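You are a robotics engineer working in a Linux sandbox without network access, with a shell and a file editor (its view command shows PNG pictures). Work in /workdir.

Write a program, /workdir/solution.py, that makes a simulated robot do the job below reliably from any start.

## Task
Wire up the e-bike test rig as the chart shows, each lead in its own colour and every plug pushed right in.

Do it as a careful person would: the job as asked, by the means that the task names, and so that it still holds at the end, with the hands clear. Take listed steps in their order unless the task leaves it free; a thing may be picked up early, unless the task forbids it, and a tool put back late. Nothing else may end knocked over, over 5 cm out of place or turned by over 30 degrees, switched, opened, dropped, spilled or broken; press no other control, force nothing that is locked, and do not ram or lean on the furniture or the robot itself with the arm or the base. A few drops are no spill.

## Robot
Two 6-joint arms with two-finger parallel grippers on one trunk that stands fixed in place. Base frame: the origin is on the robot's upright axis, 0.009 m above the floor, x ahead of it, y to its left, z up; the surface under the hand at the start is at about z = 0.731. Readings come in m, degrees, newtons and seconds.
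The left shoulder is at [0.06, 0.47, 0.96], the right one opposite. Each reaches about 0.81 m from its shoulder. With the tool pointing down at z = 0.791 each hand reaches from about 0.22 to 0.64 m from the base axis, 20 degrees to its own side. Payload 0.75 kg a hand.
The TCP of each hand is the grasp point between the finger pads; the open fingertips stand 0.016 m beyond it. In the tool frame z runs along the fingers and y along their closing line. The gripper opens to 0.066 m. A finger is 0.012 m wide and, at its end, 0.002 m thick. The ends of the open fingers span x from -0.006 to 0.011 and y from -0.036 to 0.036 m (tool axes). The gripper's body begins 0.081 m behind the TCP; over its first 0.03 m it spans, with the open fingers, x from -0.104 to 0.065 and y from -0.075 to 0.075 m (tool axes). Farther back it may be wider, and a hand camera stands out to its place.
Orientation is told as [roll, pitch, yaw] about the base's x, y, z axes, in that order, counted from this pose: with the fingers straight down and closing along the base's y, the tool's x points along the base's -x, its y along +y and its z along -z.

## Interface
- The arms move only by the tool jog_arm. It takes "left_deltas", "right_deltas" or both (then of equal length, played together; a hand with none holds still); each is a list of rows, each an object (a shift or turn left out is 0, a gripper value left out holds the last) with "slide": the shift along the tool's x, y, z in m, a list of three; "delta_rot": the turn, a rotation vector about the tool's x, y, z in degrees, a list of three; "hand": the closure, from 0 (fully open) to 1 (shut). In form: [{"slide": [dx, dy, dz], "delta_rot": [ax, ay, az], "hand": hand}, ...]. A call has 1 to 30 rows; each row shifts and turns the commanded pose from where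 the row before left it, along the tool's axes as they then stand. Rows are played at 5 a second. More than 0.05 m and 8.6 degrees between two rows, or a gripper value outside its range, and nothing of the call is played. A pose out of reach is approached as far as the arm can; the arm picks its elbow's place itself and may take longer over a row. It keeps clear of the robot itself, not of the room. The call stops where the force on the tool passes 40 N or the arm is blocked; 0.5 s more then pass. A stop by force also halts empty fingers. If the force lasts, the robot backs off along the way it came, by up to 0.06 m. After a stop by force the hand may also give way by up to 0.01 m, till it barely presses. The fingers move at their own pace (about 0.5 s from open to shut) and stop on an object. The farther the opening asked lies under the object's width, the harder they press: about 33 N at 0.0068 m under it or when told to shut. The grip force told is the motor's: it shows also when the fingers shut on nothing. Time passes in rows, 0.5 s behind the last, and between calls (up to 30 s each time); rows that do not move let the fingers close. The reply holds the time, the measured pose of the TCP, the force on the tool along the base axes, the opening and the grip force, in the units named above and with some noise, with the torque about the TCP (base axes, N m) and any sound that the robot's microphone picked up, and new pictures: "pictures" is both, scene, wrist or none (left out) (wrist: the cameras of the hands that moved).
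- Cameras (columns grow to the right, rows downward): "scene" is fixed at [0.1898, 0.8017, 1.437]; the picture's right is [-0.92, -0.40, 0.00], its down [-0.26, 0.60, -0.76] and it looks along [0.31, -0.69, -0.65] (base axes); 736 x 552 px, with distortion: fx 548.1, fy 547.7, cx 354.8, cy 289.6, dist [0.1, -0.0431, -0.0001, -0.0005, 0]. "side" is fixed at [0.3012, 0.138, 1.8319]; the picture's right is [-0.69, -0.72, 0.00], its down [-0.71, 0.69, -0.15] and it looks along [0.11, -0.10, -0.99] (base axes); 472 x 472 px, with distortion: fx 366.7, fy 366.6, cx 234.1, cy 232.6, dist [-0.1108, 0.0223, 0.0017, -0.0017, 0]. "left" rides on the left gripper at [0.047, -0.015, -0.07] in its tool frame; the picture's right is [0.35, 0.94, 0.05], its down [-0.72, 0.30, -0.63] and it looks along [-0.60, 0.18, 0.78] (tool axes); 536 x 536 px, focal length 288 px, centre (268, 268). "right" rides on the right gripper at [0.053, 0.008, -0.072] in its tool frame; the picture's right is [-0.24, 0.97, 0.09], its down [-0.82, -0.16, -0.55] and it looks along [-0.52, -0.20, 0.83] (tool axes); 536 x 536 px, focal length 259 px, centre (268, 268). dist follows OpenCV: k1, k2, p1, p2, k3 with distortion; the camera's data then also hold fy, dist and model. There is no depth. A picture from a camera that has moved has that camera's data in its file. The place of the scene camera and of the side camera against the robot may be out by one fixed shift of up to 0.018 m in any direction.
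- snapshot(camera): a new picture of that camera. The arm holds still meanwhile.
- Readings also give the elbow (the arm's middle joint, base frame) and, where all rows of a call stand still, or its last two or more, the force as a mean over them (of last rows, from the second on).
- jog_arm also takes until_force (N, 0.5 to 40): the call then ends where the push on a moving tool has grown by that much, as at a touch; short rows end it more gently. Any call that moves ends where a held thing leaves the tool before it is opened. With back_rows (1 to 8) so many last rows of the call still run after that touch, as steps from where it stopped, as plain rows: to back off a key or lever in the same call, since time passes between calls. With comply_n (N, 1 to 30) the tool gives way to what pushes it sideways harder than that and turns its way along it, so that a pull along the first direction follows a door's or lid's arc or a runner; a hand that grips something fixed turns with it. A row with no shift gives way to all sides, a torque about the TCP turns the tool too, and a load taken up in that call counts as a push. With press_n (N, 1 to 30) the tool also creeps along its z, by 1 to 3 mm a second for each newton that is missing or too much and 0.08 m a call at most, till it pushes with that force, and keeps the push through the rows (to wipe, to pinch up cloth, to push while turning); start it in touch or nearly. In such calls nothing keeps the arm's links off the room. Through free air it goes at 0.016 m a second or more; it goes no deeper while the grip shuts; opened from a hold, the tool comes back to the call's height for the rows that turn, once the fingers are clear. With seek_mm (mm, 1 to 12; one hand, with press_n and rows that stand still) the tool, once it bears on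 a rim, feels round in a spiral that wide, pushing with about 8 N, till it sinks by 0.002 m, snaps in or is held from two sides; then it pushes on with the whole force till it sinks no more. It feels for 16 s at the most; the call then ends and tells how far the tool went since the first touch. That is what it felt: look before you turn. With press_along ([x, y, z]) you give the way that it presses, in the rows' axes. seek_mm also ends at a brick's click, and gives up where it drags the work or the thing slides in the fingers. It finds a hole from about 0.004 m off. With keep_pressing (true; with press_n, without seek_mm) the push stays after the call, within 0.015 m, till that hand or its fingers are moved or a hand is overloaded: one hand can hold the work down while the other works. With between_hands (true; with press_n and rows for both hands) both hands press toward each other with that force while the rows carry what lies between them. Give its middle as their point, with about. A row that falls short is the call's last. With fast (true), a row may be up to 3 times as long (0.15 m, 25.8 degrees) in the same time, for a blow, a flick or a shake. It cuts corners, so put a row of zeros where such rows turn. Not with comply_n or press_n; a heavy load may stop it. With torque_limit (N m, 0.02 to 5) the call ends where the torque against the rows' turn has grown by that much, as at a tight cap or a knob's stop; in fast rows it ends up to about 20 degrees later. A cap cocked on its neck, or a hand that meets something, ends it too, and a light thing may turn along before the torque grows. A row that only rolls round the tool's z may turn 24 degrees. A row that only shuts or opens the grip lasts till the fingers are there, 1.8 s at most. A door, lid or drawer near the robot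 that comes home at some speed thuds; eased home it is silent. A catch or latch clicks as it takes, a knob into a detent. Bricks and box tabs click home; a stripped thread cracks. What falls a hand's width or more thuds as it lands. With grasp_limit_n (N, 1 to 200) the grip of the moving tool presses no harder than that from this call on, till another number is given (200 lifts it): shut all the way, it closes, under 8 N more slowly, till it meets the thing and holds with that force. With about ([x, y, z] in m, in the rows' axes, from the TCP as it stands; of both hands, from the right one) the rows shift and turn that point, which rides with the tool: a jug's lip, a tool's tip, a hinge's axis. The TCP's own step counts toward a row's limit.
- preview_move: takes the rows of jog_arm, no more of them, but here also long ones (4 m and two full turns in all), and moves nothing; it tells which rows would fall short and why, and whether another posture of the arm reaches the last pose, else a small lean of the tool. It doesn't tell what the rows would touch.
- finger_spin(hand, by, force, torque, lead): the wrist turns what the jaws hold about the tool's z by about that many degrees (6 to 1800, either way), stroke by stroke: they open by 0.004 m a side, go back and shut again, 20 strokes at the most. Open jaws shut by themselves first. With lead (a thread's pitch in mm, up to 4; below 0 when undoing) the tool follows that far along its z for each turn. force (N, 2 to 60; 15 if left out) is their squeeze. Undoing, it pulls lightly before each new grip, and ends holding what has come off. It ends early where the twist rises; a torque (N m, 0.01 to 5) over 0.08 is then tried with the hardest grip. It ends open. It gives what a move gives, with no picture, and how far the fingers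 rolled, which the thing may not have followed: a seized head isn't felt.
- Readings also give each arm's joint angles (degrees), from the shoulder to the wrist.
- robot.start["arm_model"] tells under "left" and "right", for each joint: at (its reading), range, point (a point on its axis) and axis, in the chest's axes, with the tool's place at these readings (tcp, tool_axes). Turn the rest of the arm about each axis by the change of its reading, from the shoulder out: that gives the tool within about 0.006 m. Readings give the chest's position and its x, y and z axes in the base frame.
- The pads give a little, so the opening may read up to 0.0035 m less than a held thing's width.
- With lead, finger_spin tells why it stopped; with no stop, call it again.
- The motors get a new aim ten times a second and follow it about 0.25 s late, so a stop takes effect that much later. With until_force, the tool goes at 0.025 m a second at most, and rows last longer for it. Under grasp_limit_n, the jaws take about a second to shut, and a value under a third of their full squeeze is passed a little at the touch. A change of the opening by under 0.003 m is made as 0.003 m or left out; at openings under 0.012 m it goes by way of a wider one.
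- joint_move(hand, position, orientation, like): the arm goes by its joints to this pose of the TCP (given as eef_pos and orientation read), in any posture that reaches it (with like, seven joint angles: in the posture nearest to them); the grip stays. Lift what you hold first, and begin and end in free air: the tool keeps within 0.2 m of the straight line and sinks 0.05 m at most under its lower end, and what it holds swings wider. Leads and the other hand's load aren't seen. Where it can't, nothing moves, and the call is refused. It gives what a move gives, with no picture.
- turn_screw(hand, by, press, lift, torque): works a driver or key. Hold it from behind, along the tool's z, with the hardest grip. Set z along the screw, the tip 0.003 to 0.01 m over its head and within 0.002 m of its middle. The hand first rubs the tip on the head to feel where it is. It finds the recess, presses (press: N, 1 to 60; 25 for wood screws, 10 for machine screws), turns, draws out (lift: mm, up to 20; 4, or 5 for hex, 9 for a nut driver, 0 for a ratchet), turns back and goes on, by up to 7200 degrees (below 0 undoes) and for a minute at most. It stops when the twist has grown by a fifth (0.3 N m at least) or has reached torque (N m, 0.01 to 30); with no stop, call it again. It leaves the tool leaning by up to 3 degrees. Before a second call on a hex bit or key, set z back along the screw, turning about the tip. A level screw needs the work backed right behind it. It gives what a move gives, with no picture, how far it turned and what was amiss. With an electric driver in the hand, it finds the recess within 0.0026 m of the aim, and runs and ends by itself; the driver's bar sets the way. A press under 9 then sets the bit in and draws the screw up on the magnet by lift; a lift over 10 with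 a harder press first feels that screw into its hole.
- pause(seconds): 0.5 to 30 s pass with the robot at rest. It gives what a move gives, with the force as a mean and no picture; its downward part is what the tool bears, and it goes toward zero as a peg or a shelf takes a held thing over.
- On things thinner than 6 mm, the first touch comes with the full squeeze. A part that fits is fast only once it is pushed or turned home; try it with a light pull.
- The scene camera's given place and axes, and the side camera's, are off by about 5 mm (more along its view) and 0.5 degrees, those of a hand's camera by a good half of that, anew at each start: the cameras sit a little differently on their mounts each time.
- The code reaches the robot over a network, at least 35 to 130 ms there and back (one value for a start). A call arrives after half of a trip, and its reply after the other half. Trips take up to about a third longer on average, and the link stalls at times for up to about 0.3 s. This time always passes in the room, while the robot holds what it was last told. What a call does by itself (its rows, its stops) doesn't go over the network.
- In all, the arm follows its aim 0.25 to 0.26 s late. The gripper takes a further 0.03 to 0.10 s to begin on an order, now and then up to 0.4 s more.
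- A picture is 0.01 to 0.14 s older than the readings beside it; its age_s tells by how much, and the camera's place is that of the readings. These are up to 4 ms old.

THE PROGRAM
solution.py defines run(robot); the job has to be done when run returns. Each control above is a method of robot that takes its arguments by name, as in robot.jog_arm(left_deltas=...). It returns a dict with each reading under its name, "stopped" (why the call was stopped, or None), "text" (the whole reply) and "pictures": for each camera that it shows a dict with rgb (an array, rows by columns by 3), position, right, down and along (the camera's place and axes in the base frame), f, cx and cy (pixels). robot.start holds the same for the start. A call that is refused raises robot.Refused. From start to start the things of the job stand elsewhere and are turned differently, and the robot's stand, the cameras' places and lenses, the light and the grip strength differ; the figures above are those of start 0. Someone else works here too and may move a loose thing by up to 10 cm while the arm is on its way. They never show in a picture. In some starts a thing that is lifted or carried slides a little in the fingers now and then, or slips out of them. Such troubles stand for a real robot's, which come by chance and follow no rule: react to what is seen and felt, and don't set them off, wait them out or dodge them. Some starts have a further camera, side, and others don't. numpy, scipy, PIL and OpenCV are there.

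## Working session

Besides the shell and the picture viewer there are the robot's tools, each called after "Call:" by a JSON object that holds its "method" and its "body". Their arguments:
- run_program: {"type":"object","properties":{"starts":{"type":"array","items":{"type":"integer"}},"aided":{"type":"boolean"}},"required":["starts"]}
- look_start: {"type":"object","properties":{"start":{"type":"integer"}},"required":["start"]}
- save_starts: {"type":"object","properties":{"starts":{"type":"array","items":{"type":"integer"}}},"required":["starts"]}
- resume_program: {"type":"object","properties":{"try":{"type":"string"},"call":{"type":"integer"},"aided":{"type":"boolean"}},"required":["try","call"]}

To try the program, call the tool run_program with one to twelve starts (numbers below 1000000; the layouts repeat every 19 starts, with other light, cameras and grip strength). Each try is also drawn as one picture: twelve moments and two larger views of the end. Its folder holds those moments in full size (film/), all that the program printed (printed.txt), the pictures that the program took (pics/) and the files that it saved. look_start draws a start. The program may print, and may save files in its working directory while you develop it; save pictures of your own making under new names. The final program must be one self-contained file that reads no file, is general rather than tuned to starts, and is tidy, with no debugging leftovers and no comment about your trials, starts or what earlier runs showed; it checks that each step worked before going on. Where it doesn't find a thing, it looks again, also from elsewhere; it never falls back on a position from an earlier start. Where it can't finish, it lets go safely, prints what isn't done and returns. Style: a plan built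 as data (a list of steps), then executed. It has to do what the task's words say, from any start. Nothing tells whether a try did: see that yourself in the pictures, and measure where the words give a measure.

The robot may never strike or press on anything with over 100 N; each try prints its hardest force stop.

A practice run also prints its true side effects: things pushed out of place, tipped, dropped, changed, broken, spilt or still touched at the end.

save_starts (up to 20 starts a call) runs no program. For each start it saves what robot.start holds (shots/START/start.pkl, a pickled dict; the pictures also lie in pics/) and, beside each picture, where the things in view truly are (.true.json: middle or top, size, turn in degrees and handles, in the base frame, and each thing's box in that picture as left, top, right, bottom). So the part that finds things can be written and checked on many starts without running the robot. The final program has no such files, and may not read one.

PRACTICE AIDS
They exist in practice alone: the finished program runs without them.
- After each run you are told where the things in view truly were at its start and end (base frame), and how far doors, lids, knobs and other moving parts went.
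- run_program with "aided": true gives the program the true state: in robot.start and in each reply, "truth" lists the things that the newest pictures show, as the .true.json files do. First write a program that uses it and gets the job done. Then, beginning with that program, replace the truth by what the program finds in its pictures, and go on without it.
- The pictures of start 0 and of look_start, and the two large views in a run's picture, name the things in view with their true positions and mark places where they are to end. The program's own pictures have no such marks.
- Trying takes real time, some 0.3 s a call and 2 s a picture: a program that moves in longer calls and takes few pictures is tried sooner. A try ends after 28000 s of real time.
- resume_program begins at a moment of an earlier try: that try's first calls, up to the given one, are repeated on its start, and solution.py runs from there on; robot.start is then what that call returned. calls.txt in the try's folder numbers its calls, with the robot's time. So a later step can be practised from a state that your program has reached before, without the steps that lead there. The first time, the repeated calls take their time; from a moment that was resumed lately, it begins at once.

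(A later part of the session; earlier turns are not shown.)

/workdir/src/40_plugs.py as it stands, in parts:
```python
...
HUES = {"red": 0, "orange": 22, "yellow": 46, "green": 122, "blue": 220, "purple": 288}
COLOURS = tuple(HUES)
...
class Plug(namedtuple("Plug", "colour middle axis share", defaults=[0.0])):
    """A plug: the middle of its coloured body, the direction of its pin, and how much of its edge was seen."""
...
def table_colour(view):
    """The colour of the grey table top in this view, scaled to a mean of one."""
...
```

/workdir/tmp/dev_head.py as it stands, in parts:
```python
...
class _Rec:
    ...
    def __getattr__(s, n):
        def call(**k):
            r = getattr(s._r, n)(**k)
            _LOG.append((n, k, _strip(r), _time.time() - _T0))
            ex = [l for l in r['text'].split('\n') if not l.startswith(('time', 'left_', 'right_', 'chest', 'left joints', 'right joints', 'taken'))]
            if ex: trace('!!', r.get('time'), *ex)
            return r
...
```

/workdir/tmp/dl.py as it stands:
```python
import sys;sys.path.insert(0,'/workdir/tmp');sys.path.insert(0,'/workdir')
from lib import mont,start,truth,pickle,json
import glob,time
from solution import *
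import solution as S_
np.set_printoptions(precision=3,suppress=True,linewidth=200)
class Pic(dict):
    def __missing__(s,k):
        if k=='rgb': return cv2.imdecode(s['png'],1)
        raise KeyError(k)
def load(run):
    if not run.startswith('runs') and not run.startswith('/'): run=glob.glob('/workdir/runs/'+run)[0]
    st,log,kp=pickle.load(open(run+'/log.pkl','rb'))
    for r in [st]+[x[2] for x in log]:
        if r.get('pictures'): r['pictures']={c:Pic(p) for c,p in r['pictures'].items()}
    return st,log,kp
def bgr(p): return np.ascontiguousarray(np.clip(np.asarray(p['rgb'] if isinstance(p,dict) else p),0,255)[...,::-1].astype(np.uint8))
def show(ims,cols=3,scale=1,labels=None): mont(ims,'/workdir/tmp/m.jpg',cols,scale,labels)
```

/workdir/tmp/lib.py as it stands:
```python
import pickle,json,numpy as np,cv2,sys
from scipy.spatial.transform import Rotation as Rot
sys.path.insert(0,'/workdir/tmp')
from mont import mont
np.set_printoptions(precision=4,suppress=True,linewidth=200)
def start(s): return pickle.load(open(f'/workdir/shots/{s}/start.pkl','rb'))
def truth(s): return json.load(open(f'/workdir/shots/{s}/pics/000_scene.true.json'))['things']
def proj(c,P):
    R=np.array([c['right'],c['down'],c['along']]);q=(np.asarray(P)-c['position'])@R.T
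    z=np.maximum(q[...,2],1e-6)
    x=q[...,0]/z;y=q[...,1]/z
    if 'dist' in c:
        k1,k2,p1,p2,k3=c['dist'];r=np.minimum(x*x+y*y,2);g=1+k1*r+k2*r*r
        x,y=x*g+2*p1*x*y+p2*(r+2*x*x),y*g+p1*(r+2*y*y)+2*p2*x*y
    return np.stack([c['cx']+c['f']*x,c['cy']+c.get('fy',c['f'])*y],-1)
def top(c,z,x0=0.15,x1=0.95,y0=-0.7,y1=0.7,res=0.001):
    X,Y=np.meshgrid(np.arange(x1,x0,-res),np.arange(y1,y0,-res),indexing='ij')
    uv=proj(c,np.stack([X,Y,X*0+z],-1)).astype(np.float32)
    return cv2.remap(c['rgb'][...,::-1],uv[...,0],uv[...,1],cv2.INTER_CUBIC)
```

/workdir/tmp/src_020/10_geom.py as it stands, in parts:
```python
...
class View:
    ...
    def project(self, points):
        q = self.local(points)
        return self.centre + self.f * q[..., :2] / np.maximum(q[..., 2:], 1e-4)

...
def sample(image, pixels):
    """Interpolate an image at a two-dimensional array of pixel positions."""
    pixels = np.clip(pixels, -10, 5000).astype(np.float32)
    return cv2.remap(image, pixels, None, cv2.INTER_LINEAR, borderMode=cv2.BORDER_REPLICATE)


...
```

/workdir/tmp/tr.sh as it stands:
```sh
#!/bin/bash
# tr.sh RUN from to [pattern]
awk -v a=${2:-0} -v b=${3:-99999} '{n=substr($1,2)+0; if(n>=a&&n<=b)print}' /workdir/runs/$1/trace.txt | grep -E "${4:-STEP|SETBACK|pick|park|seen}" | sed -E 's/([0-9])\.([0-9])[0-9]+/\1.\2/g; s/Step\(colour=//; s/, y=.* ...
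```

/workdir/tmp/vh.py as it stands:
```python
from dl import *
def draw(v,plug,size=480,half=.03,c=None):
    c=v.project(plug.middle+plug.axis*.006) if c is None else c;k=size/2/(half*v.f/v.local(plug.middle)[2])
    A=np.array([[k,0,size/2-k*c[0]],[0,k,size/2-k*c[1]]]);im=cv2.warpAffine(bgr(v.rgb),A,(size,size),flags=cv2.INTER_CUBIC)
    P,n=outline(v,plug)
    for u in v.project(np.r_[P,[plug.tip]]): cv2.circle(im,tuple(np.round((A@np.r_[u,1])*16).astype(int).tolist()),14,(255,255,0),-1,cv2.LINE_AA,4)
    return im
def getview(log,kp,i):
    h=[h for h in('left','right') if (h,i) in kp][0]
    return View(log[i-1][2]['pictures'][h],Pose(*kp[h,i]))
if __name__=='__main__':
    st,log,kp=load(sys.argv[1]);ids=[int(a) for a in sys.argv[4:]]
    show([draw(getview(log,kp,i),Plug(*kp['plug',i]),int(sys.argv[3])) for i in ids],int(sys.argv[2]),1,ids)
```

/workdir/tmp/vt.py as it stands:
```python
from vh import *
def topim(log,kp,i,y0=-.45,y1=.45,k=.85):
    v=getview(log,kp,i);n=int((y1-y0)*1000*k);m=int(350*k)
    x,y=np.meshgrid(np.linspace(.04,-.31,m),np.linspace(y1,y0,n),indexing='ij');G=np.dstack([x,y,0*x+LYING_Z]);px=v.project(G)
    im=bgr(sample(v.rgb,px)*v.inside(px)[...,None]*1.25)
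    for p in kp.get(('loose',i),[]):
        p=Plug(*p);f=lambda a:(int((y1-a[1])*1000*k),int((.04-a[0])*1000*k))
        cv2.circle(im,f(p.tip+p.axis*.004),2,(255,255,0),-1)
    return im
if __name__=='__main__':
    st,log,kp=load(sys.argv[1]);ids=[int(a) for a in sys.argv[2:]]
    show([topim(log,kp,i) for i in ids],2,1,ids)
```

View /workdir/tmp/m.jpg

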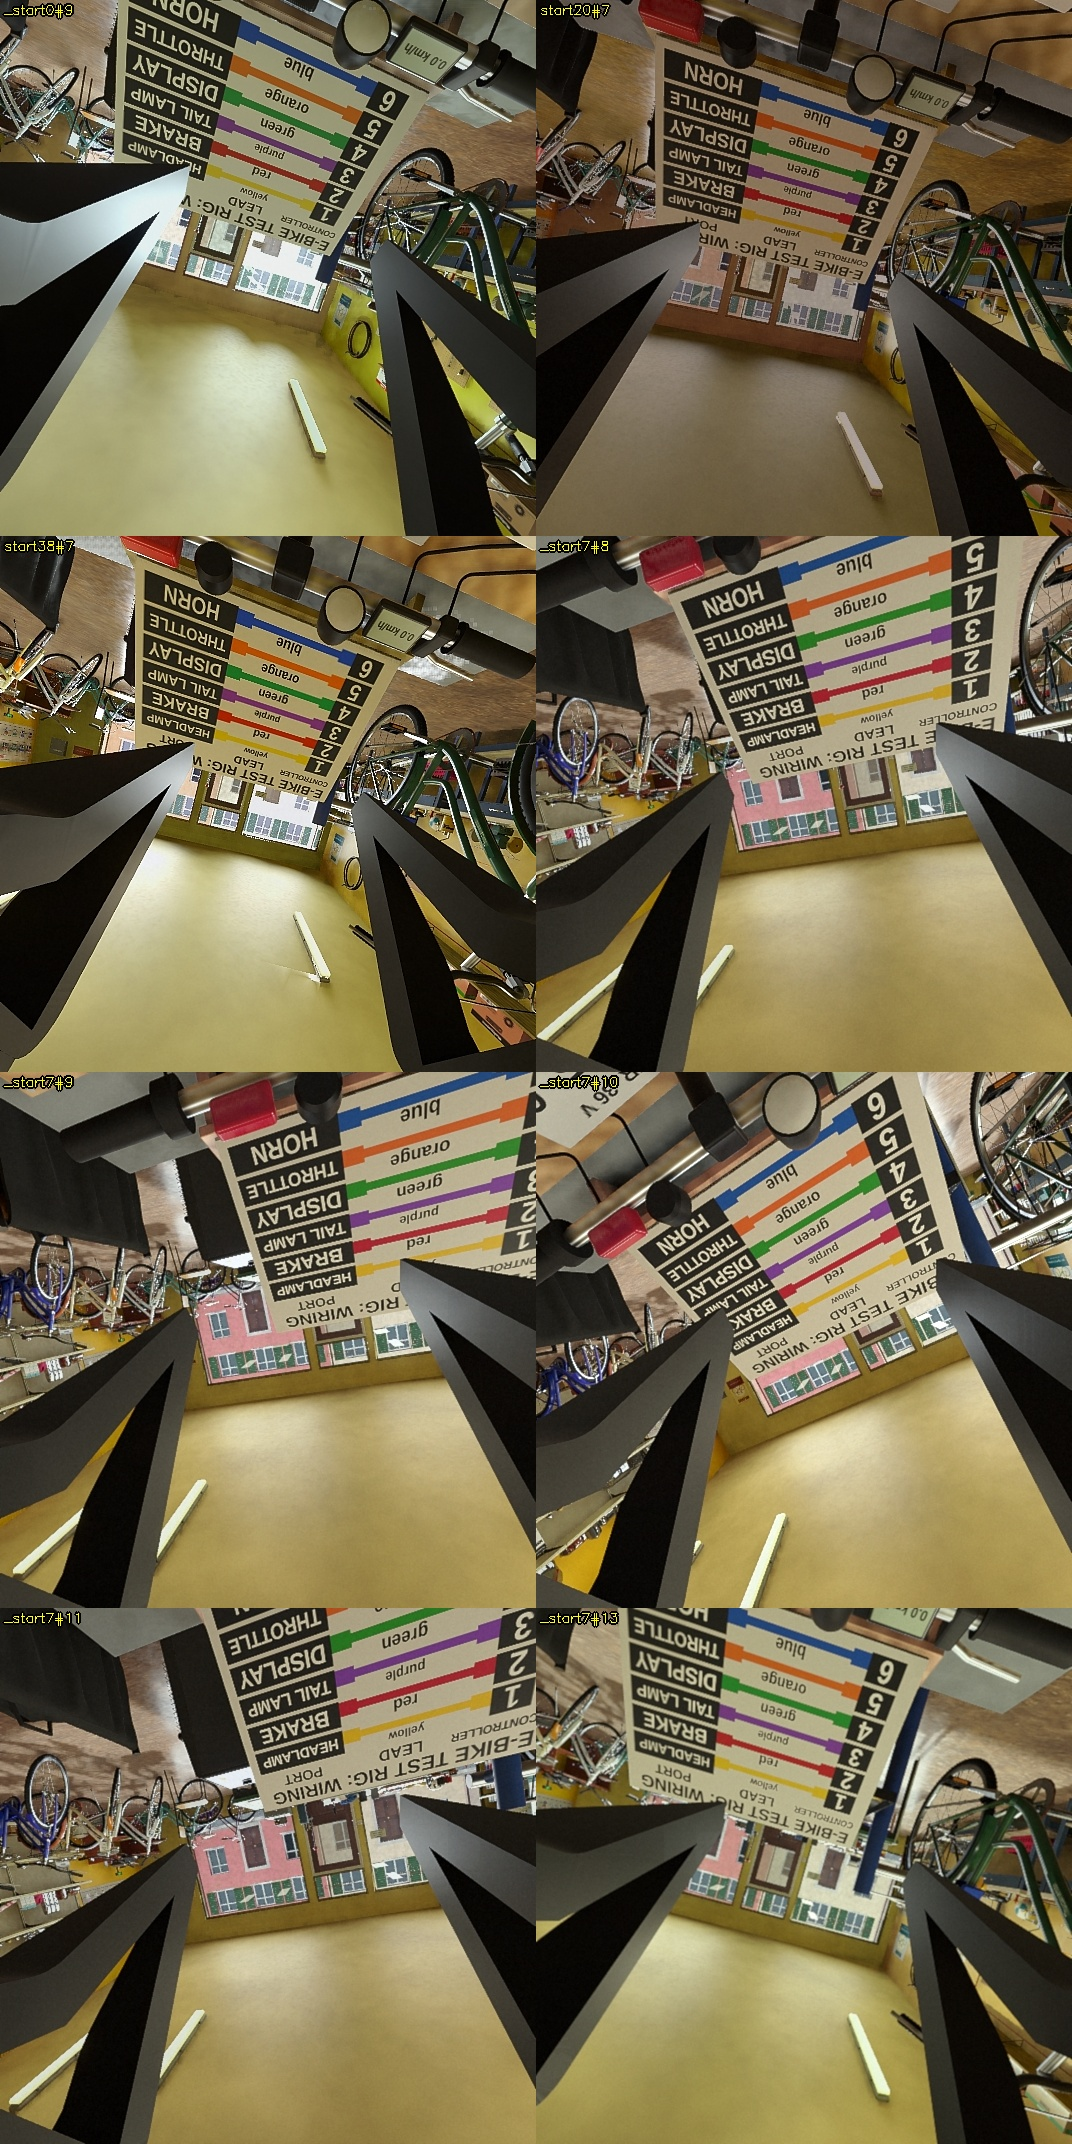

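```bash
cd /workdir/tmp; ./tr.sh 020_start7 0 14 'chart' 200 | cut -c1-150; cat > t23.py <<'E'
import json,numpy as np,os,pickle,cv2
np.set_printoptions(precision=0,suppress=True,linewidth=200)
H={"red": 0, "orange": 22, "yellow": 46, "green": 122, "blue": 220, "purple": 288}
rows=[]
for s in sorted(map(int,os.listdir('../shots'))):
  for cam in ('scene','left','right'):
    T=json.load(open(f'../shots/{s}/pics/000_{cam}.true.json'))['things'];im=cv2.imread(f'../shots/{s}/pics/000_{cam}.png')[...,::-1].astype(np.float32)
    r=np.full((2,6),np.nan)
    for k,c in enumerate(H):
        px=[];bg=[]
        for t in T:
            if t['name']==c+' plug':
                l,u,rr,b=t['box'];p=im[max(u,0):b+1,max(l,0):rr+1].reshape(-1,3)
                if not len(p): continue
                hsv=cv2.cvtColor(p[None],cv2.COLOR_RGB2HSV)[0];m=(hsv[:,1]>.5)&(np.abs((hsv[:,0]-H[c]+180)%360-180)<25)&(hsv[:,2]>50)
                px+=list(p[m]);bg+=list(p[(hsv[:,1]<.35)&(hsv[:,2]>70)])
        if len(px)>25 and len(bg)>10:
            for j,w in enumerate((1,np.median(bg,axis=0))):
                h=cv2.cvtColor(np.float32(np.array(px)/w)[None],cv2.COLOR_RGB2HSV)[0,:,0];r[j,k]=np.median((h-H[c]+180)%360-180)+H[c]
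    rows.append((s,cam,r))
for j in (0,1):
  for cam in ('scene','left','right'):
    A=np.array([r[j] for s,c,r in rows if c==cam]);print(j,cam,'n',np.sum(~np.isnan(A),0),'min',np.nanmin(A,0),'mean',np.nanmean(A,0),'max',np.nanmax(A,0),'gaps',np.nanmin(np.diff(A),0)[:2])
for s,c,r in rows:
    if s in (38,20,7,0,13) : print(s,c,r[0],r[1])
E
python3 t23.py 2>/dev/null
```

```text
#8 chart None [0.3 0.4 0.4 0.4 0.4 0.5 0.4 0.5 0.3 0.3 0.0 0.0]
#8 chart ['yellow', 'red', 'purple', 'green', 'orange', 'blue'] [0.0 1.0 0.0 1.0 0.0 1.0 0.0 1.0 0.0 1.0 0.0 0.8]
#8 chart ['HEADLAMP', 'BRAKE', 'TAIL LAMP', 'DISPLAY', 'THROTTLE', 'HORN'] [0.4 0.9 0.4 0.9 0.4 0.9 0.3 0.9 0.4 0.9 0.4 0.8]
#9 chart None [0.3 0.4 0.4 0.4 0.4 0.5 0.4 0.5 0.3 0.3 0.0 0.0]
#9 chart ['yellow', 'red', 'purple', 'green', 'orange', 'blue'] [0.0 1.0 0.0 1.0 0.0 1.0 0.0 1.0 0.0 1.0 0.0 1.0]
#9 chart ['HEADLAMP', 'BRAKE', 'TAIL LAMP', 'DISPLAY', 'THROTTLE', 'HORN'] [0.4 0.9 0.4 0.9 0.4 0.9 0.3 0.9 0.4 0.9 0.4 0.8]
#10 chart None [0.5 0.7 0.6 0.7 0.6 0.8 0.5 0.8 0.5 0.6 0.7 0.7]
#10 chart ['yellow', 'red', 'purple', 'green', 'orange', 'blue'] [0.0 1.0 0.0 1.0 0.0 1.0 0.0 1.0 0.0 1.0 0.0 1.0]
#10 chart ['HEADLAMP', 'BRAKE', 'TAIL LAMP', 'DISPLAY', 'THROTTLE', 'HORN'] [0.4 0.9 0.4 0.9 0.4 0.9 0.3 0.9 0.4 0.9 0.4 0.8]
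#11 chart None [0.5 0.7 0.6 0.7 0.6 0.8 0.5 0.8 0.5 0.6 0.7 0.7]
#11 chart ['yellow', 'red', 'purple', 'green', 'orange', 'blue'] [0.0 1.0 0.0 1.0 0.0 1.0 0.0 1.0 0.0 1.0 0.0 1.0]
#11 chart ['HEADLAMP', 'BRAKE', 'TAIL LAMP', 'DISPLAY', 'THROTTLE', 'HORN'] [0.5 0.9 0.4 0.9 0.4 0.9 0.3 0.9 0.4 0.9 0.4 0.8]
#13 chart ['1', '2', '3', '4', '5', '6'] [0.7 0.9 0.7 0.9 0.7 0.9 0.6 0.9 0.7 0.8 0.8 0.9]
#13 chart ['yellow', 'red', 'purple', 'green', 'orange', 'blue'] [0.0 1.0 0.0 1.0 0.0 1.0 0.0 1.0 0.0 1.0 0.0 1.0]
#13 chart ['HEADLAMP', 'BRAKE', 'TAIL LAMP', 'DISPLAY', 'THROTTLE', 'HORN'] [0.5 0.9 0.5 0.9 0.4 0.9 0.4 0.9 0.4 0.9 0.4 0.8]
```

```bash
cd /workdir/tmp; python3 t23.py 2>&1 | tail -5 | cut -c1-200; python3 -c "
import json
print(json.load(open('../shots/38/pics/000_left.true.json'))['things'][1])"
```

```text
Traceback (most recent call last):
  File "/workdir/tmp/t23.py", line 13, in <module>
    l,u,rr,b=t['box'];p=im[max(u,0):b+1,max(l,0):rr+1].reshape(-1,3)
             ~^^^^^^^
KeyError: 'box'
{'name': 'yellow plug', 'centre': [0.55, 0.417, 0.751], 'size': [0.013, 0.012, 0.048], 'yaw': -4.0, 'tilt': 90, 'foot_top_z': [0.745, 0.758], 'box': [246, 255, 267, 264]}
```

```bash
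cd /workdir/tmp; sed -i "s/if t\['name'\]==c+' plug':/if t['name']==c+' plug' and 'box' in t:/" t23.py; python3 t23.py 2>&1 | tail -25 | cut -c1-200
```

```text
/workdir/tmp/t23.py:23: RuntimeWarning: All-NaN slice encountered
  A=np.array([r[j] for s,c,r in rows if c==cam]);print(j,cam,'n',np.sum(~np.isnan(A),0),'min',np.nanmin(A,0),'mean',np.nanmean(A,0),'max',np.nanmax(A,0),'gaps',np.nanmin(np.diff(A),0)[:2])
/workdir/tmp/t23.py:23: RuntimeWarning: Mean of empty slice
  A=np.array([r[j] for s,c,r in rows if c==cam]);print(j,cam,'n',np.sum(~np.isnan(A),0),'min',np.nanmin(A,0),'mean',np.nanmean(A,0),'max',np.nanmax(A,0),'gaps',np.nanmin(np.diff(A),0)[:2])
0 scene n [60 60 60 62  0 26] min [ -4.  17.  38. 110.  nan 277.] mean [  6.  25.  47. 121.  nan 295.] max [ 15.  34.  55. 138.  nan 311.] gaps [14. 16.]
0 left n [10 55 55 55  0  4] min [  0.  16.  38. 109.  nan 283.] mean [  8.  24.  47. 121.  nan 294.] max [ 12.  33.  56. 131.  nan 306.] gaps [17. 18.]
0 right n [59 35 51  0  0 49] min [ -3.  16.  38.  nan  nan 278.] mean [  4.  24.  47.  nan  nan 294.] max [ 11.  31.  55.  nan  nan 308.] gaps [14. 16.]
1 scene n [60 60 60 62  0 26] min [ -7.  18.  43. 116.  nan 275.] mean [  3.  25.  50. 127.  nan 279.] max [ 14.  40.  61. 140.  nan 285.] gaps [15. 19.]
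1 left n [10 55 55 55  0  4] min [ -3.  18.  45. 118.  nan 279.] mean [  7.  25.  49. 127.  nan 282.] max [ 11.  32.  54. 138.  nan 288.] gaps [17. 22.]
1 right n [59 35 51  0  0 49] min [ -6.  18.  43.  nan  nan 274.] mean [  2.  25.  49.  nan  nan 281.] max [  9.  32.  58.  nan  nan 294.] gaps [17. 18.]
0 scene [ 14.  30.  53. 127.  nan  nan] [  9.  28.  52. 138.  nan  nan]
0 left [ nan  28.  53. 129.  nan  nan] [ nan  25.  52. 138.  nan  nan]
0 right [ 11.  nan  49.  nan  nan 308.] [  9.  nan  50.  nan  nan 283.]
7 scene [  8.  28.  50. 130.  nan  nan] [  8.  28.  49. 131.  nan  nan]
7 left [nan 28. 50. nan nan nan] [nan 26. 48. nan nan nan]
7 right [  2.  nan  47.  nan  nan 290.] [ -1.  nan  48.  nan  nan 280.]
13 scene [  0.  22.  41. 115.  nan 293.] [ -2.  26.  46. 120.  nan 280.]
13 left [ nan  nan  nan 115.  nan  nan] [ nan  nan  nan 122.  nan  nan]
13 right [  5.  26.  42.  nan  nan 294.] [  3.  25.  43.  nan  nan 279.]
20 scene [  1.  23.  46. 115.  nan  nan] [ -2.  24.  51. 124.  nan  nan]
20 left [  0.  21.  40. 109.  nan  nan] [ -3.  22.  48. 119.  nan  nan]
20 right [ -2.  21.  45.  nan  nan 284.] [ -1.  23.  49.  nan  nan 281.]
38 scene [  5.  20.  38. 110.  nan 311.] [  2.  21.  46. 121.  nan 276.]
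38 left [ 10.  27.  47. 119.  nan 306.] [  9.  26.  48. 126.  nan 288.]
38 right [  9.  nan  nan  nan  nan 300.] [  9.  nan  nan  nan  nan 294.]
```

```bash
cd /workdir/tmp; cat > t24.py <<'E'
from vh import *
np.set_printoptions(precision=2)
for d in sorted(glob.glob('/workdir/runs/020*'))+sorted(glob.glob('/workdir/runs/015*'))[1:]:
    st,log,kp=load(d)
    for side in ('left','right'):
        W=[];W2=[];Hs={c:[] for c in COLOURS};Hr={c:[] for c in COLOURS}
        for (k,i) in kp:
            if k in('loose','plug') and (side,i) in kp:
                v=getview(log,kp,i);w=table_colour(v);(W if k=='loose' else W2).append(w)
                for p in (kp[k,i] if k=='loose' else [kp[k,i]]):
                    p=Plug(*p);b=sample(v.rgb,v.project(p.middle+np.outer(np.linspace(-.01,.01,15),p.axis))[None])
                    for HH,ww in((Hs,w),(Hr,1)):
                        h=cv2.cvtColor(np.float32(b/ww),cv2.COLOR_RGB2HSV)[0,:,0];HH[p.colour].append(np.median((h-HUES[p.colour]+180)%360-180)+HUES[p.colour])
        if W: print(d[-7:],side[0],np.mean(W,0),np.std(W,0),np.std(W2,0) if W2 else '',*[f'{c[0]} {np.percentile(Hs[c],5):.0f}-{np.percentile(Hs[c],95):.0f}({np.percentile(Hr[c],5):.0f}-{np.percentile(Hr[c],95):.0f})' for c in COLOURS if Hs[c]])
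E
python3 t24.py
```

```text
_start0 l [1.06 1.1  0.84] [0.02 0.01 0.02] [0.01 0.02 0.03] r 2-10(8-10) o 22-27(25-30) y 46-51(47-54) g 135-148(125-133) b 227-230(220-224) p 271-306(290-327)
_start0 r [1.15 1.09 0.76] [0.01 0.   0.01] [0.01 0.   0.01] r 3-8(8-10) o 21-28(24-28) y 50-50(48-48) b 230-231(224-225) p 268-276(301-315)
start20 l [1.16 1.01 0.83] [0.01 0.   0.01] [0.01 0.   0.01] r -6--4(-2-0) o 18-23(17-21) y 39-49(33-42) g 120-124(108-114) b 220-224(217-221) p 268-391(295-391)
start20 r [1.05 0.99 0.96] [0. 0. 0.]  r -2--2(-2--1) o 15-22(14-21) y 49-53(46-48) p 272-276(278-283)
start38 l [1.08 1.06 0.85] [0.01 0.   0.01] [0.01 0.01 0.01] r 8-9(9-9) o 24-28(24-28) y 47-50(47-49) g 127-133(118-125) b 227-229(222-226) p 277-299(297-321)
_start7 l [1.03 1.06 0.91] [0. 0. 0.] [0.01 0.   0.01] r 5-6(7-8) o 25-29(26-31) y 49-52(50-54) g 128-131(118-125) b 222-223(216-216)
_start7 r [1.04 1.03 0.92] [0. 0. 0.] [0.01 0.   0.01] r -1-0(1-2) o 20-25(20-26) y 48-49(48-49) g 125-126(121-122) b 219-223(216-219) p 277-284(288-296)
start13 l [1.09 1.   0.91] [0. 0. 0.] [0. 0. 0.] o 26-27(24-25) y 50-52(45-47) g 126-128(110-115) b 219-220(218-220)
start13 r [1.06 1.05 0.89] [0. 0. 0.] [0.01 0.   0.01] r 2-3(4-5) o 25-29(28-31) y 47-54(46-53) g 128-131(118-124) b 221-224(216-219) p 274-279(290-293)
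_start3 l [1.1  1.03 0.86] [0.01 0.   0.01] [0.01 0.   0.01] r -6--3(-2-0) o 18-21(17-21) y 43-47(40-44) g 103-124(100-116) b 222-224(219-220)
_start3 r [1.15 0.99 0.86] [0.01 0.   0.01] [0.01 0.   0.01] r -7--5(-3--1) o 17-21(16-19) y 37-48(31-40) g 118-123(105-113) b 222-223(220-222) p 269-281(295-308)
_start4 l [1.09 0.99 0.92] [0.01 0.   0.01] [0.01 0.   0.01] r -4--1(-2-1) o 19-25(17-23) y 43-50(38-44) g 117-126(112-119) b 218-220(217-220) p 273-282(291-301)
_start4 r [1.01 1.02 0.97] [0.01 0.   0.01] [0.01 0.   0.02] r 2-2(2-3) o 21-27(21-27) y 50-51(51-52) b 222-222(221-221) p 271-286(276-290)
```

```bash
cd /workdir/tmp; ./tr.sh 020_start20 0 2000 'STEP|SETB|pick|park|entry|!!' 130 | uniq -f1 | grep -v snap | head -70;  ./tr.sh 020_start20 0 18 'cal' 130
```

```text
#25 STEP 'blue', 'HORN'
#26 pick 7.0 left [-74.6 367.4 -30.9] 90.9 [31.0 0.0 -3.0] True [-2.2 36.9 84.1 31.6 72.6 68.6]
#34 entry 7.2 -28.0 [-40.6 52.6 61.6 17.1 29.4 113.7]
#58 !! 105.3 stops so far: 1
#59 !! 106.6 stops so far: 1
#60 !! 107.6 stops so far: 1
#61 !! 109.7 stops so far: 1
#61 STEP 'blue', 'controller 6'
#62 !! 110.8 stops so far: 1
#63 !! 112.7 stops so far: 1
#63 pick 1.0 left [-125.1 140.9 -31.3] 77.7 [31.0 0.0 -3.0] True [-30.1 39.3 79.8 27.3 80.8 58.1]
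#64 !! 115.2 stops so far: 1
#65 !! 117.2 stops so far: 1
#66 !! 118.5 stops so far: 1
#67 !! 119.8 stops so far: 1
#68 !! 120.8 stops so far: 1
#69 !! 122.1 stops so far: 1
#70 !! 124.1 stops so far: 1
#71 !! 128.3 stops so far: 1
#71 entry 1.3 -7.0 [-36.4 49.7 59.9 13.9 53.0 130.9]
#72 !! 130.3 stops so far: 1
#73 !! 132.2 stops so far: 1
#74 !! 133.3 stops so far: 1
#75 !! 134.3 stops so far: 1
#76 !! 135.2 stops so far: 1
#77 !! 136.0 stops so far: 1
#78 !! 136.9 stops so far: 1
#79 !! 137.7 stops so far: 1
#80 !! 138.6 stops so far: 1
#81 !! 139.5 stops so far: 1
#82 !! 140.6 stops so far: 1
#83 !! 141.6 stops so far: 1
#84 !! 142.5 stops so far: 1
#85 !! 143.6 stops so far: 1
#86 !! 144.7 stops so far: 1
#87 !! 145.7 stops so far: 1
#88 !! 146.8 stops so far: 1
#89 !! 147.6 stops so far: 1
#90 !! 148.5 stops so far: 1
#91 !! 149.7 stops so far: 1
#92 !! 150.8 stops so far: 1
#94 !! 152.5 stops so far: 1
#95 !! 153.9 stops so far: 2 stopped in row 2 (left hand): the arm was blocked; the commanded pose is now the measured one
#96 !! 154.8 stops so far: 2
#97 !! 155.8 stops so far: 2
#98 !! 156.8 stops so far: 2
#99 !! 158.9 stops so far: 2
#99 STEP 'yellow', 'controller 1'
#100 !! 160.0 stops so far: 2
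#101 !! 161.7 stops so far: 2
#101 pick 0.4 left [-112.6 66.9 -27.0] 73.0 [25.0 0.0 -3.0] True [-34.1 45.9 65.1 21.6 84.6 63.3]
#102 !! 164.2 stops so far: 2
#103 !! 166.2 stops so far: 2
#104 !! 167.7 stops so far: 2
#105 !! 168.7 stops so far: 2
#106 !! 169.8 stops so far: 2
#107 !! 171.1 stops so far: 2
#108 !! 173.1 stops so far: 2
#109 !! 176.9 stops so far: 2
#109 entry 0.2 0.0 [-20.0 30.7 96.0 19.2 36.7 141.1]
#110 !! 178.7 stops so far: 2
#111 !! 180.4 stops so far: 2
#112 !! 181.6 stops so far: 2
#113 !! 182.4 stops so far: 2
#114 !! 183.3 stops so far: 2
#115 !! 184.1 stops so far: 2
#116 !! 185.0 stops so far: 2
#117 !! 185.9 stops so far: 2
#118 !! 186.8 stops so far: 2
#119 !! 187.7 stops so far: 2
#4 cal left 21 [0.0 14.6 4.8 -5.2 0.0 0.0] 4.4
#5 cal left 26 [-5.0 7.0 -2.4 0.6 -0.6 1.0] 1.4
#6 cal left 37 [0.2 0.9 0.4 -0.0 -0.0 -0.0] 0.4
#7 cal left 0 [0.0 0.0 0.0 0.0 0.0 0.0] 0.0
#8 cal left 42 [-1.6 -0.6 -2.1 0.2 0.3 0.3] 3.0
#9 cal left 55 [1.6 -3.1 1.3 -0.0 0.0 -0.0] 0.6
#10 cal left 44 [0.1 -0.9 0.2 -0.1 0.2 -0.0] 0.6
#12 cal right 40 [7.0 27.3 10.3 1.7 1.0 0.5] 1.6
#13 cal right 22 [3.6 -4.9 2.3 0.2 -0.4 -0.0] 1.5
#14 cal right 36 [0.4 -1.0 -0.5 -0.0 -0.1 -0.1] 0.5
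#15 cal right 54 [1.5 0.6 -0.0 -0.1 0.3 -0.0] 0.8
#17 cal left 38 [-1.0 1.3 -0.7 -0.0 -0.0 -0.0] 1.3
#18 cal left 45 [-0.0 0.3 0.2 0.0 -0.0 0.1] 0.2
```

```bash
cd /workdir/tmp; sed -i "s/'taken'))\]/'taken', 'stops so far'))]/" dev_head.py; sed -i -E '/!! [0-9.]+ stops so far: [0-9]+$/d; s/stops so far: [0-9]+ ?//' ../runs/020*/trace.txt; ./tr.sh 020_start20 130 2000 'STEP|SETB|pick|park|entry|!!' 110 | grep -v "heard: snap$" | head -64
```

```text
#139 !! 205.5 stopped in row 1 (left hand): the arm was blocked; the commanded pose is now the measured one
#143 SETBACK the plug is not right in
#143 STEP 'yellow', 'controller 1'
#145 STEP 'yellow', 'HEADLAMP'
#146 pick 1.0 left [-255.0 110.6 -33.1] 111.4 [25.0 0.0 -3.0] True [-34.7 31.9 91.6 9.8 83.2 26.0]
#154 entry 0.6 0.0 [-9.8 25.2 106.8 17.9 27.2 150.7]
#186 !! 262.0 heard: snap 
#191 STEP 'purple', 'controller 3'
#193 pick 24.2 right [-112.6 -401.4 -29.7] -82.0 [12.0 20.0 -40.0] False [44.1 52.6 52.0 -24.5 65.4 -51.0]
#201 park 8.8 [-170.0 -220.0 -28.5] -15.1 [57.6 55.7 43.5 -13.5 76.3 -111.9]
#212 pick 3.9 left [-162.0 -214.3 -28.5] -15.0 [25.0 0.0 -3.0] True [-53.6 50.3 56.5 19.8 61.0 128.9]
#220 entry 0.0 0.0 [-29.2 35.8 86.8 25.4 41.6 128.7]
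#245 !! 351.5 heard: snap 
#250 STEP 'purple', 'TAIL LAMP'
#251 SETBACK no hand can take the plug where it lies
#251 STEP 'purple', 'TAIL LAMP'
#253 SETBACK no hand can take the plug where it lies
#253 STEP 'purple', 'TAIL LAMP'
#254 SETBACK no hand can take the plug where it lies
#254 STEP 'purple', 'TAIL LAMP'
#255 SETBACK no hand can take the plug where it lies
#255 STEP 'purple', 'TAIL LAMP'
#256 SETBACK no hand can take the plug where it lies
#256 STEP 'red', 'BRAKE'
#257 pick 3.3 left [-132.7 -244.5 -29.0] -88.0 [31.0 9.0 -3.0] True [-39.2 52.1 55.3 -21.0 49.1 -121.7]
#266 entry 0.7 0.0 [14.9 22.4 112.7 -15.3 20.0 -155.8]
#288 !! 460.0 heard: snap 
#293 STEP 'red', 'controller 2'
#294 pick 1.6 left [-119.8 -31.0 -30.6] -86.9 [25.0 0.0 -3.0] True [-19.2 34.2 87.0 150.1 -46.6 80.9]
#302 entry 0.7 0.0 [-24.3 33.7 90.2 19.9 40.6 137.4]
#324 !! 511.4 heard: snap 
#329 STEP 'orange', 'THROTTLE'
#332 SETBACK no hand can take the plug where it lies
#332 STEP 'orange', 'THROTTLE'
#333 pick 45.8 left [-211.6 140.1 -28.6] 151.9 [25.0 -10.0 -60.0] False [-23.7 50.3 56.9 8.4 101.7 1.8]
#342 !! 568.4 stopped in row 6 (left hand): the arm was blocked; the commanded pose is now the measured one
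#342 SETBACK a move was cut short (stopped in row 6 (left hand): the arm was blocked; the commanded pose is no
#345 !! 574.3 stopped in row 10 (left hand): the arm was blocked; the commanded pose is now the measured one
#347 STEP 'orange', 'THROTTLE'
#355 SETBACK no hand can take the plug where it lies
#355 STEP 'orange', 'THROTTLE'
#362 pick 32.5 right [-83.2 -61.5 -27.4] 103.2 [35.0 -20.0 -120.0] False [44.1 52.4 58.3 8.4 30.7 132.3]
#364 SETBACK the right arm cannot reach there
#364 STEP 'orange', 'THROTTLE'
#372 SETBACK no hand can take the plug where it lies
#372 STEP 'orange', 'controller 5'
#379 pick 17.5 left [-83.1 -61.3 -27.6] 103.6 [0.0 -20.0 -3.0] False [-38.4 57.4 41.4 16.7 75.5 30.3]
#387 park 3.5 [-90.0 170.0 -28.5] 84.8 [-12.2 34.4 82.5 -2.5 67.0 86.9]
#395 pick 1.3 left [-92.3 155.8 -30.5] 105.4 [19.0 0.0 -3.0] True [-19.7 47.3 60.8 12.7 89.0 48.6]
#403 entry 1.0 -7.0 [-32.7 46.0 68.0 11.7 49.0 134.8]
#425 !! 744.8 heard: snap 
#430 STEP 'green', 'controller 4'
#437 pick 0.8 left [-215.1 396.4 -32.8] 107.2 [25.0 0.0 -3.0] True [3.2 19.2 114.2 25.8 63.1 56.0]
#445 entry 0.6 0.0 [-32.1 41.4 76.0 21.1 48.7 130.9]
#469 !! 812.1 heard: snap 
#474 STEP 'green', 'DISPLAY'
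#475 pick 1.1 left [-214.6 228.7 -30.2] 87.2 [31.0 0.0 -3.0] True [-26.2 23.3 109.2 27.3 71.1 47.3]
#483 entry 0.7 7.0 [-1.3 23.0 112.4 31.4 23.0 148.1]
#508 !! 862.1 heard: snap 
#518 STEP 'purple', 'TAIL LAMP'
#522 SETBACK no hand can take the plug where it lies
#522 STEP 'purple', 'TAIL LAMP'
#523 SETBACK no hand can take the plug where it lies
#523 STEP 'purple', 'TAIL LAMP'
```

```bash
cd /workdir/tmp; python3 vt.py 020_start20 193 212 251 332 333 348 362 379; ./tr.sh 020_start20 190 380 'loose' 200 | cut -c1-170 | sed -n '1,60p' | awk 'NR%2==1'
```

```text
#193 loose red(-133,-244,-28.8,-86,-0,100%) red(-183,-228,-29.6,-77,-0,96%) purple(-161,-408,-30.2,-82,-0,92%) purple(-113,-401,-29.8,-82,-0,89%)
#209 loose red(-192,-232,-28.3,-90,0,100%) red(-133,-245,-29.0,-88,-0,100%) purple(-162,-214,-28.6,-15,-0,100%) orange(-155,6,-29.8,98,-0,90%)
#212 loose purple(-161,-216,-32.1,-14,0,99%) orange(-255,-28,-32.8,115,-0,97%) orange(-155,6,-32.7,98,-0,93%) red(-192,-234,-30.7,-90,-0,90%) red(-132,-246,-31.1,-88,-0,8
#251 loose red(-193,-234,-29.5,-90,0,100%) red(-132,-245,-30.5,-88,0,100%) purple(-195,-293,-30.9,-82,-0,92%)
#254 loose red(-133,-244,-30.1,-88,-0,100%) purple(-195,-292,-28.7,-81,0,100%) red(-193,-233,-30.1,-89,-0,99%)
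#256 loose red(-193,-233,-29.8,-89,-0,100%) purple(-195,-292,-28.8,-82,0,100%) red(-133,-244,-29.9,-88,-0,99%)
#259 loose red(-132,-246,-31.2,-88,0,100%) red(-193,-235,-29.5,-90,0,99%) purple(-194,-292,-27.9,-82,-0,86%)
#295 loose red(-121,-30,-30.6,-86,-0,100%) purple(-169,-105,-27.9,-91,0,86%) orange(-275,-2,-30.6,-172,0,78%) orange(-201,139,-27.6,149,-0,71%)
#331 loose purple(-169,-106,-29.6,-91,0,100%)
#333 loose orange(-222,34,-30.7,-160,-0,99%) orange(-212,140,-28.7,152,-0,92%)
#349 loose orange(-83,-63,-27.2,102,-0,97%)
#351 loose orange(-83,-57,-30.8,106,-0,92%) purple(-187,-123,-29.5,-116,-0,61%) yellow(-2,-452,-29.0,6,0,53%)
#355 loose orange(-83,-62,-27.8,108,-0,96%) green(-261,381,-30.4,108,0,90%) green(-215,397,-30.6,108,-0,90%) purple(-186,-122,-28.7,-121,0,85%)
#357 loose orange(-83,-62,-27.4,103,-0,100%)
#361 loose green(-215,396,-33.0,108,-0,96%) green(-261,381,-31.6,107,-0,92%)
#364 loose orange(-84,-58,-23.7,98,-24,90%)
#367 loose orange(-83,-62,-28.0,103,-0,100%)
#371 loose green(-261,381,-31.9,108,-0,90%) green(-215,396,-32.3,108,-0,90%)
#373 loose orange(-83,-58,-30.2,106,-0,94%) purple(-187,-123,-30.2,-117,0,62%)
#376 loose
#379 loose orange(-82,-57,-31.5,107,0,88%) purple(-187,-122,-29.1,-118,-0,64%) yellow(-9,-451,-27.4,-0,0,51%)Traceback (most recent call last):
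  File "/workdir/tmp/vt.py", line 12, in <module>
    show([topim(log,kp,i) for i in ids],2,1,ids)
          ~~~~~^^^^^^^^^^
  File "/workdir/tmp/vt.py", line 3, in topim
    v=getview(log,kp,i);n=int((y1-y0)*1000*k);m=int(350*k)
  File "/workdir/tmp/vh.py", line 9, in getview
    h=[h for h in('left','right') if (h,i) in kp][0]
      ~~~~~~~~~~~~~~~~~~~~~~~~~~~~~~~~~~~~~~~~~~~^^^
IndexError: list index out of range
```

View /workdir/tmp/m.jpg

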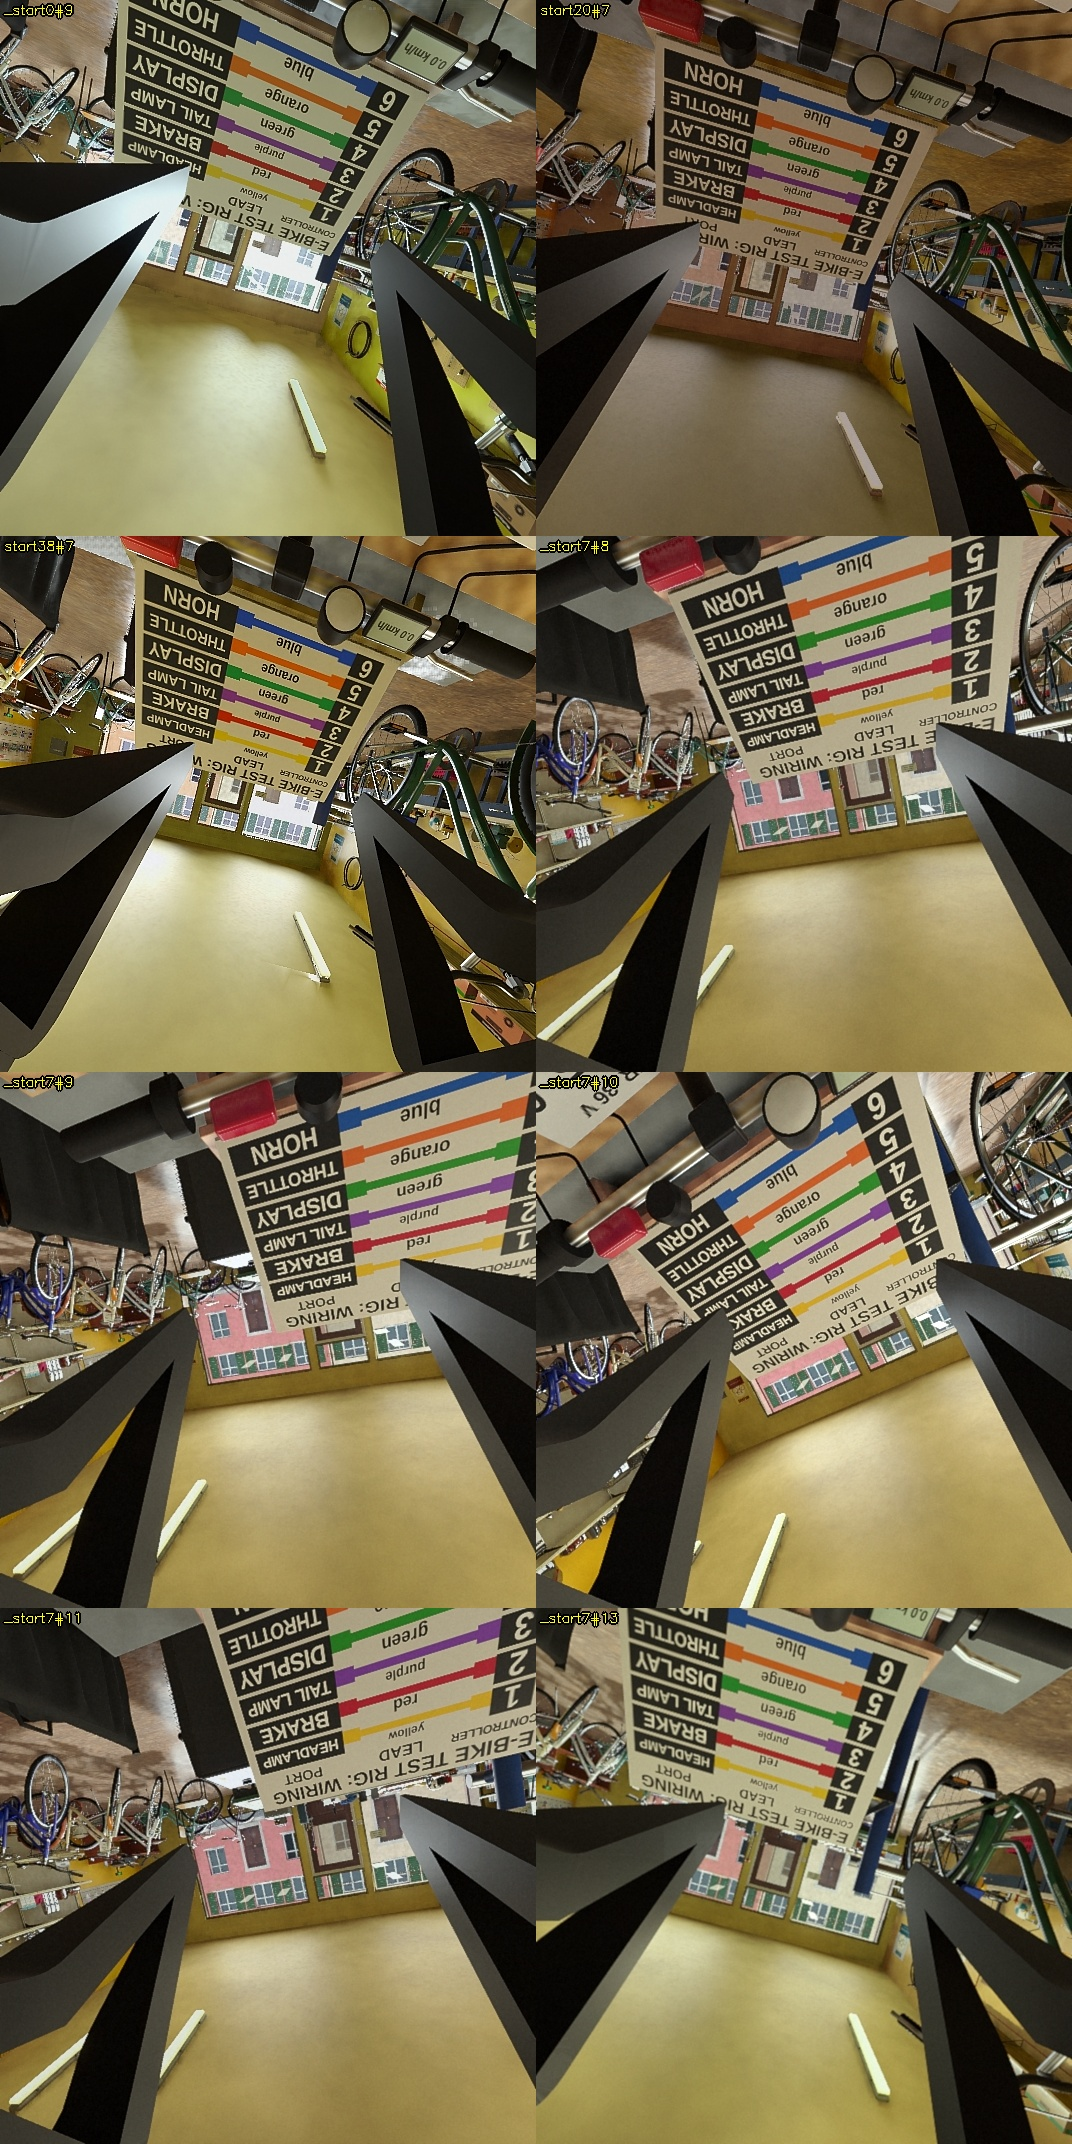

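```bash
cd /workdir/tmp; echo "import os
if os.path.exists('/workdir/tmp/m.jpg') and os.path.basename(sys.argv[0]).startswith('v'): os.remove('/workdir/tmp/m.jpg')" >> dl.py; sed -i "s/ids=\[int(a) for a in sys.argv\[2:\]\]/ids=[max(k[1] for k in kp if k[0] in ('left','right') and k[1]<=int(a)) for a in sys.argv[2:]]/" vt.py; python3 vt.py 020_start20 23 212 251 295 333 349 362 379
```

```text
(no output)
```

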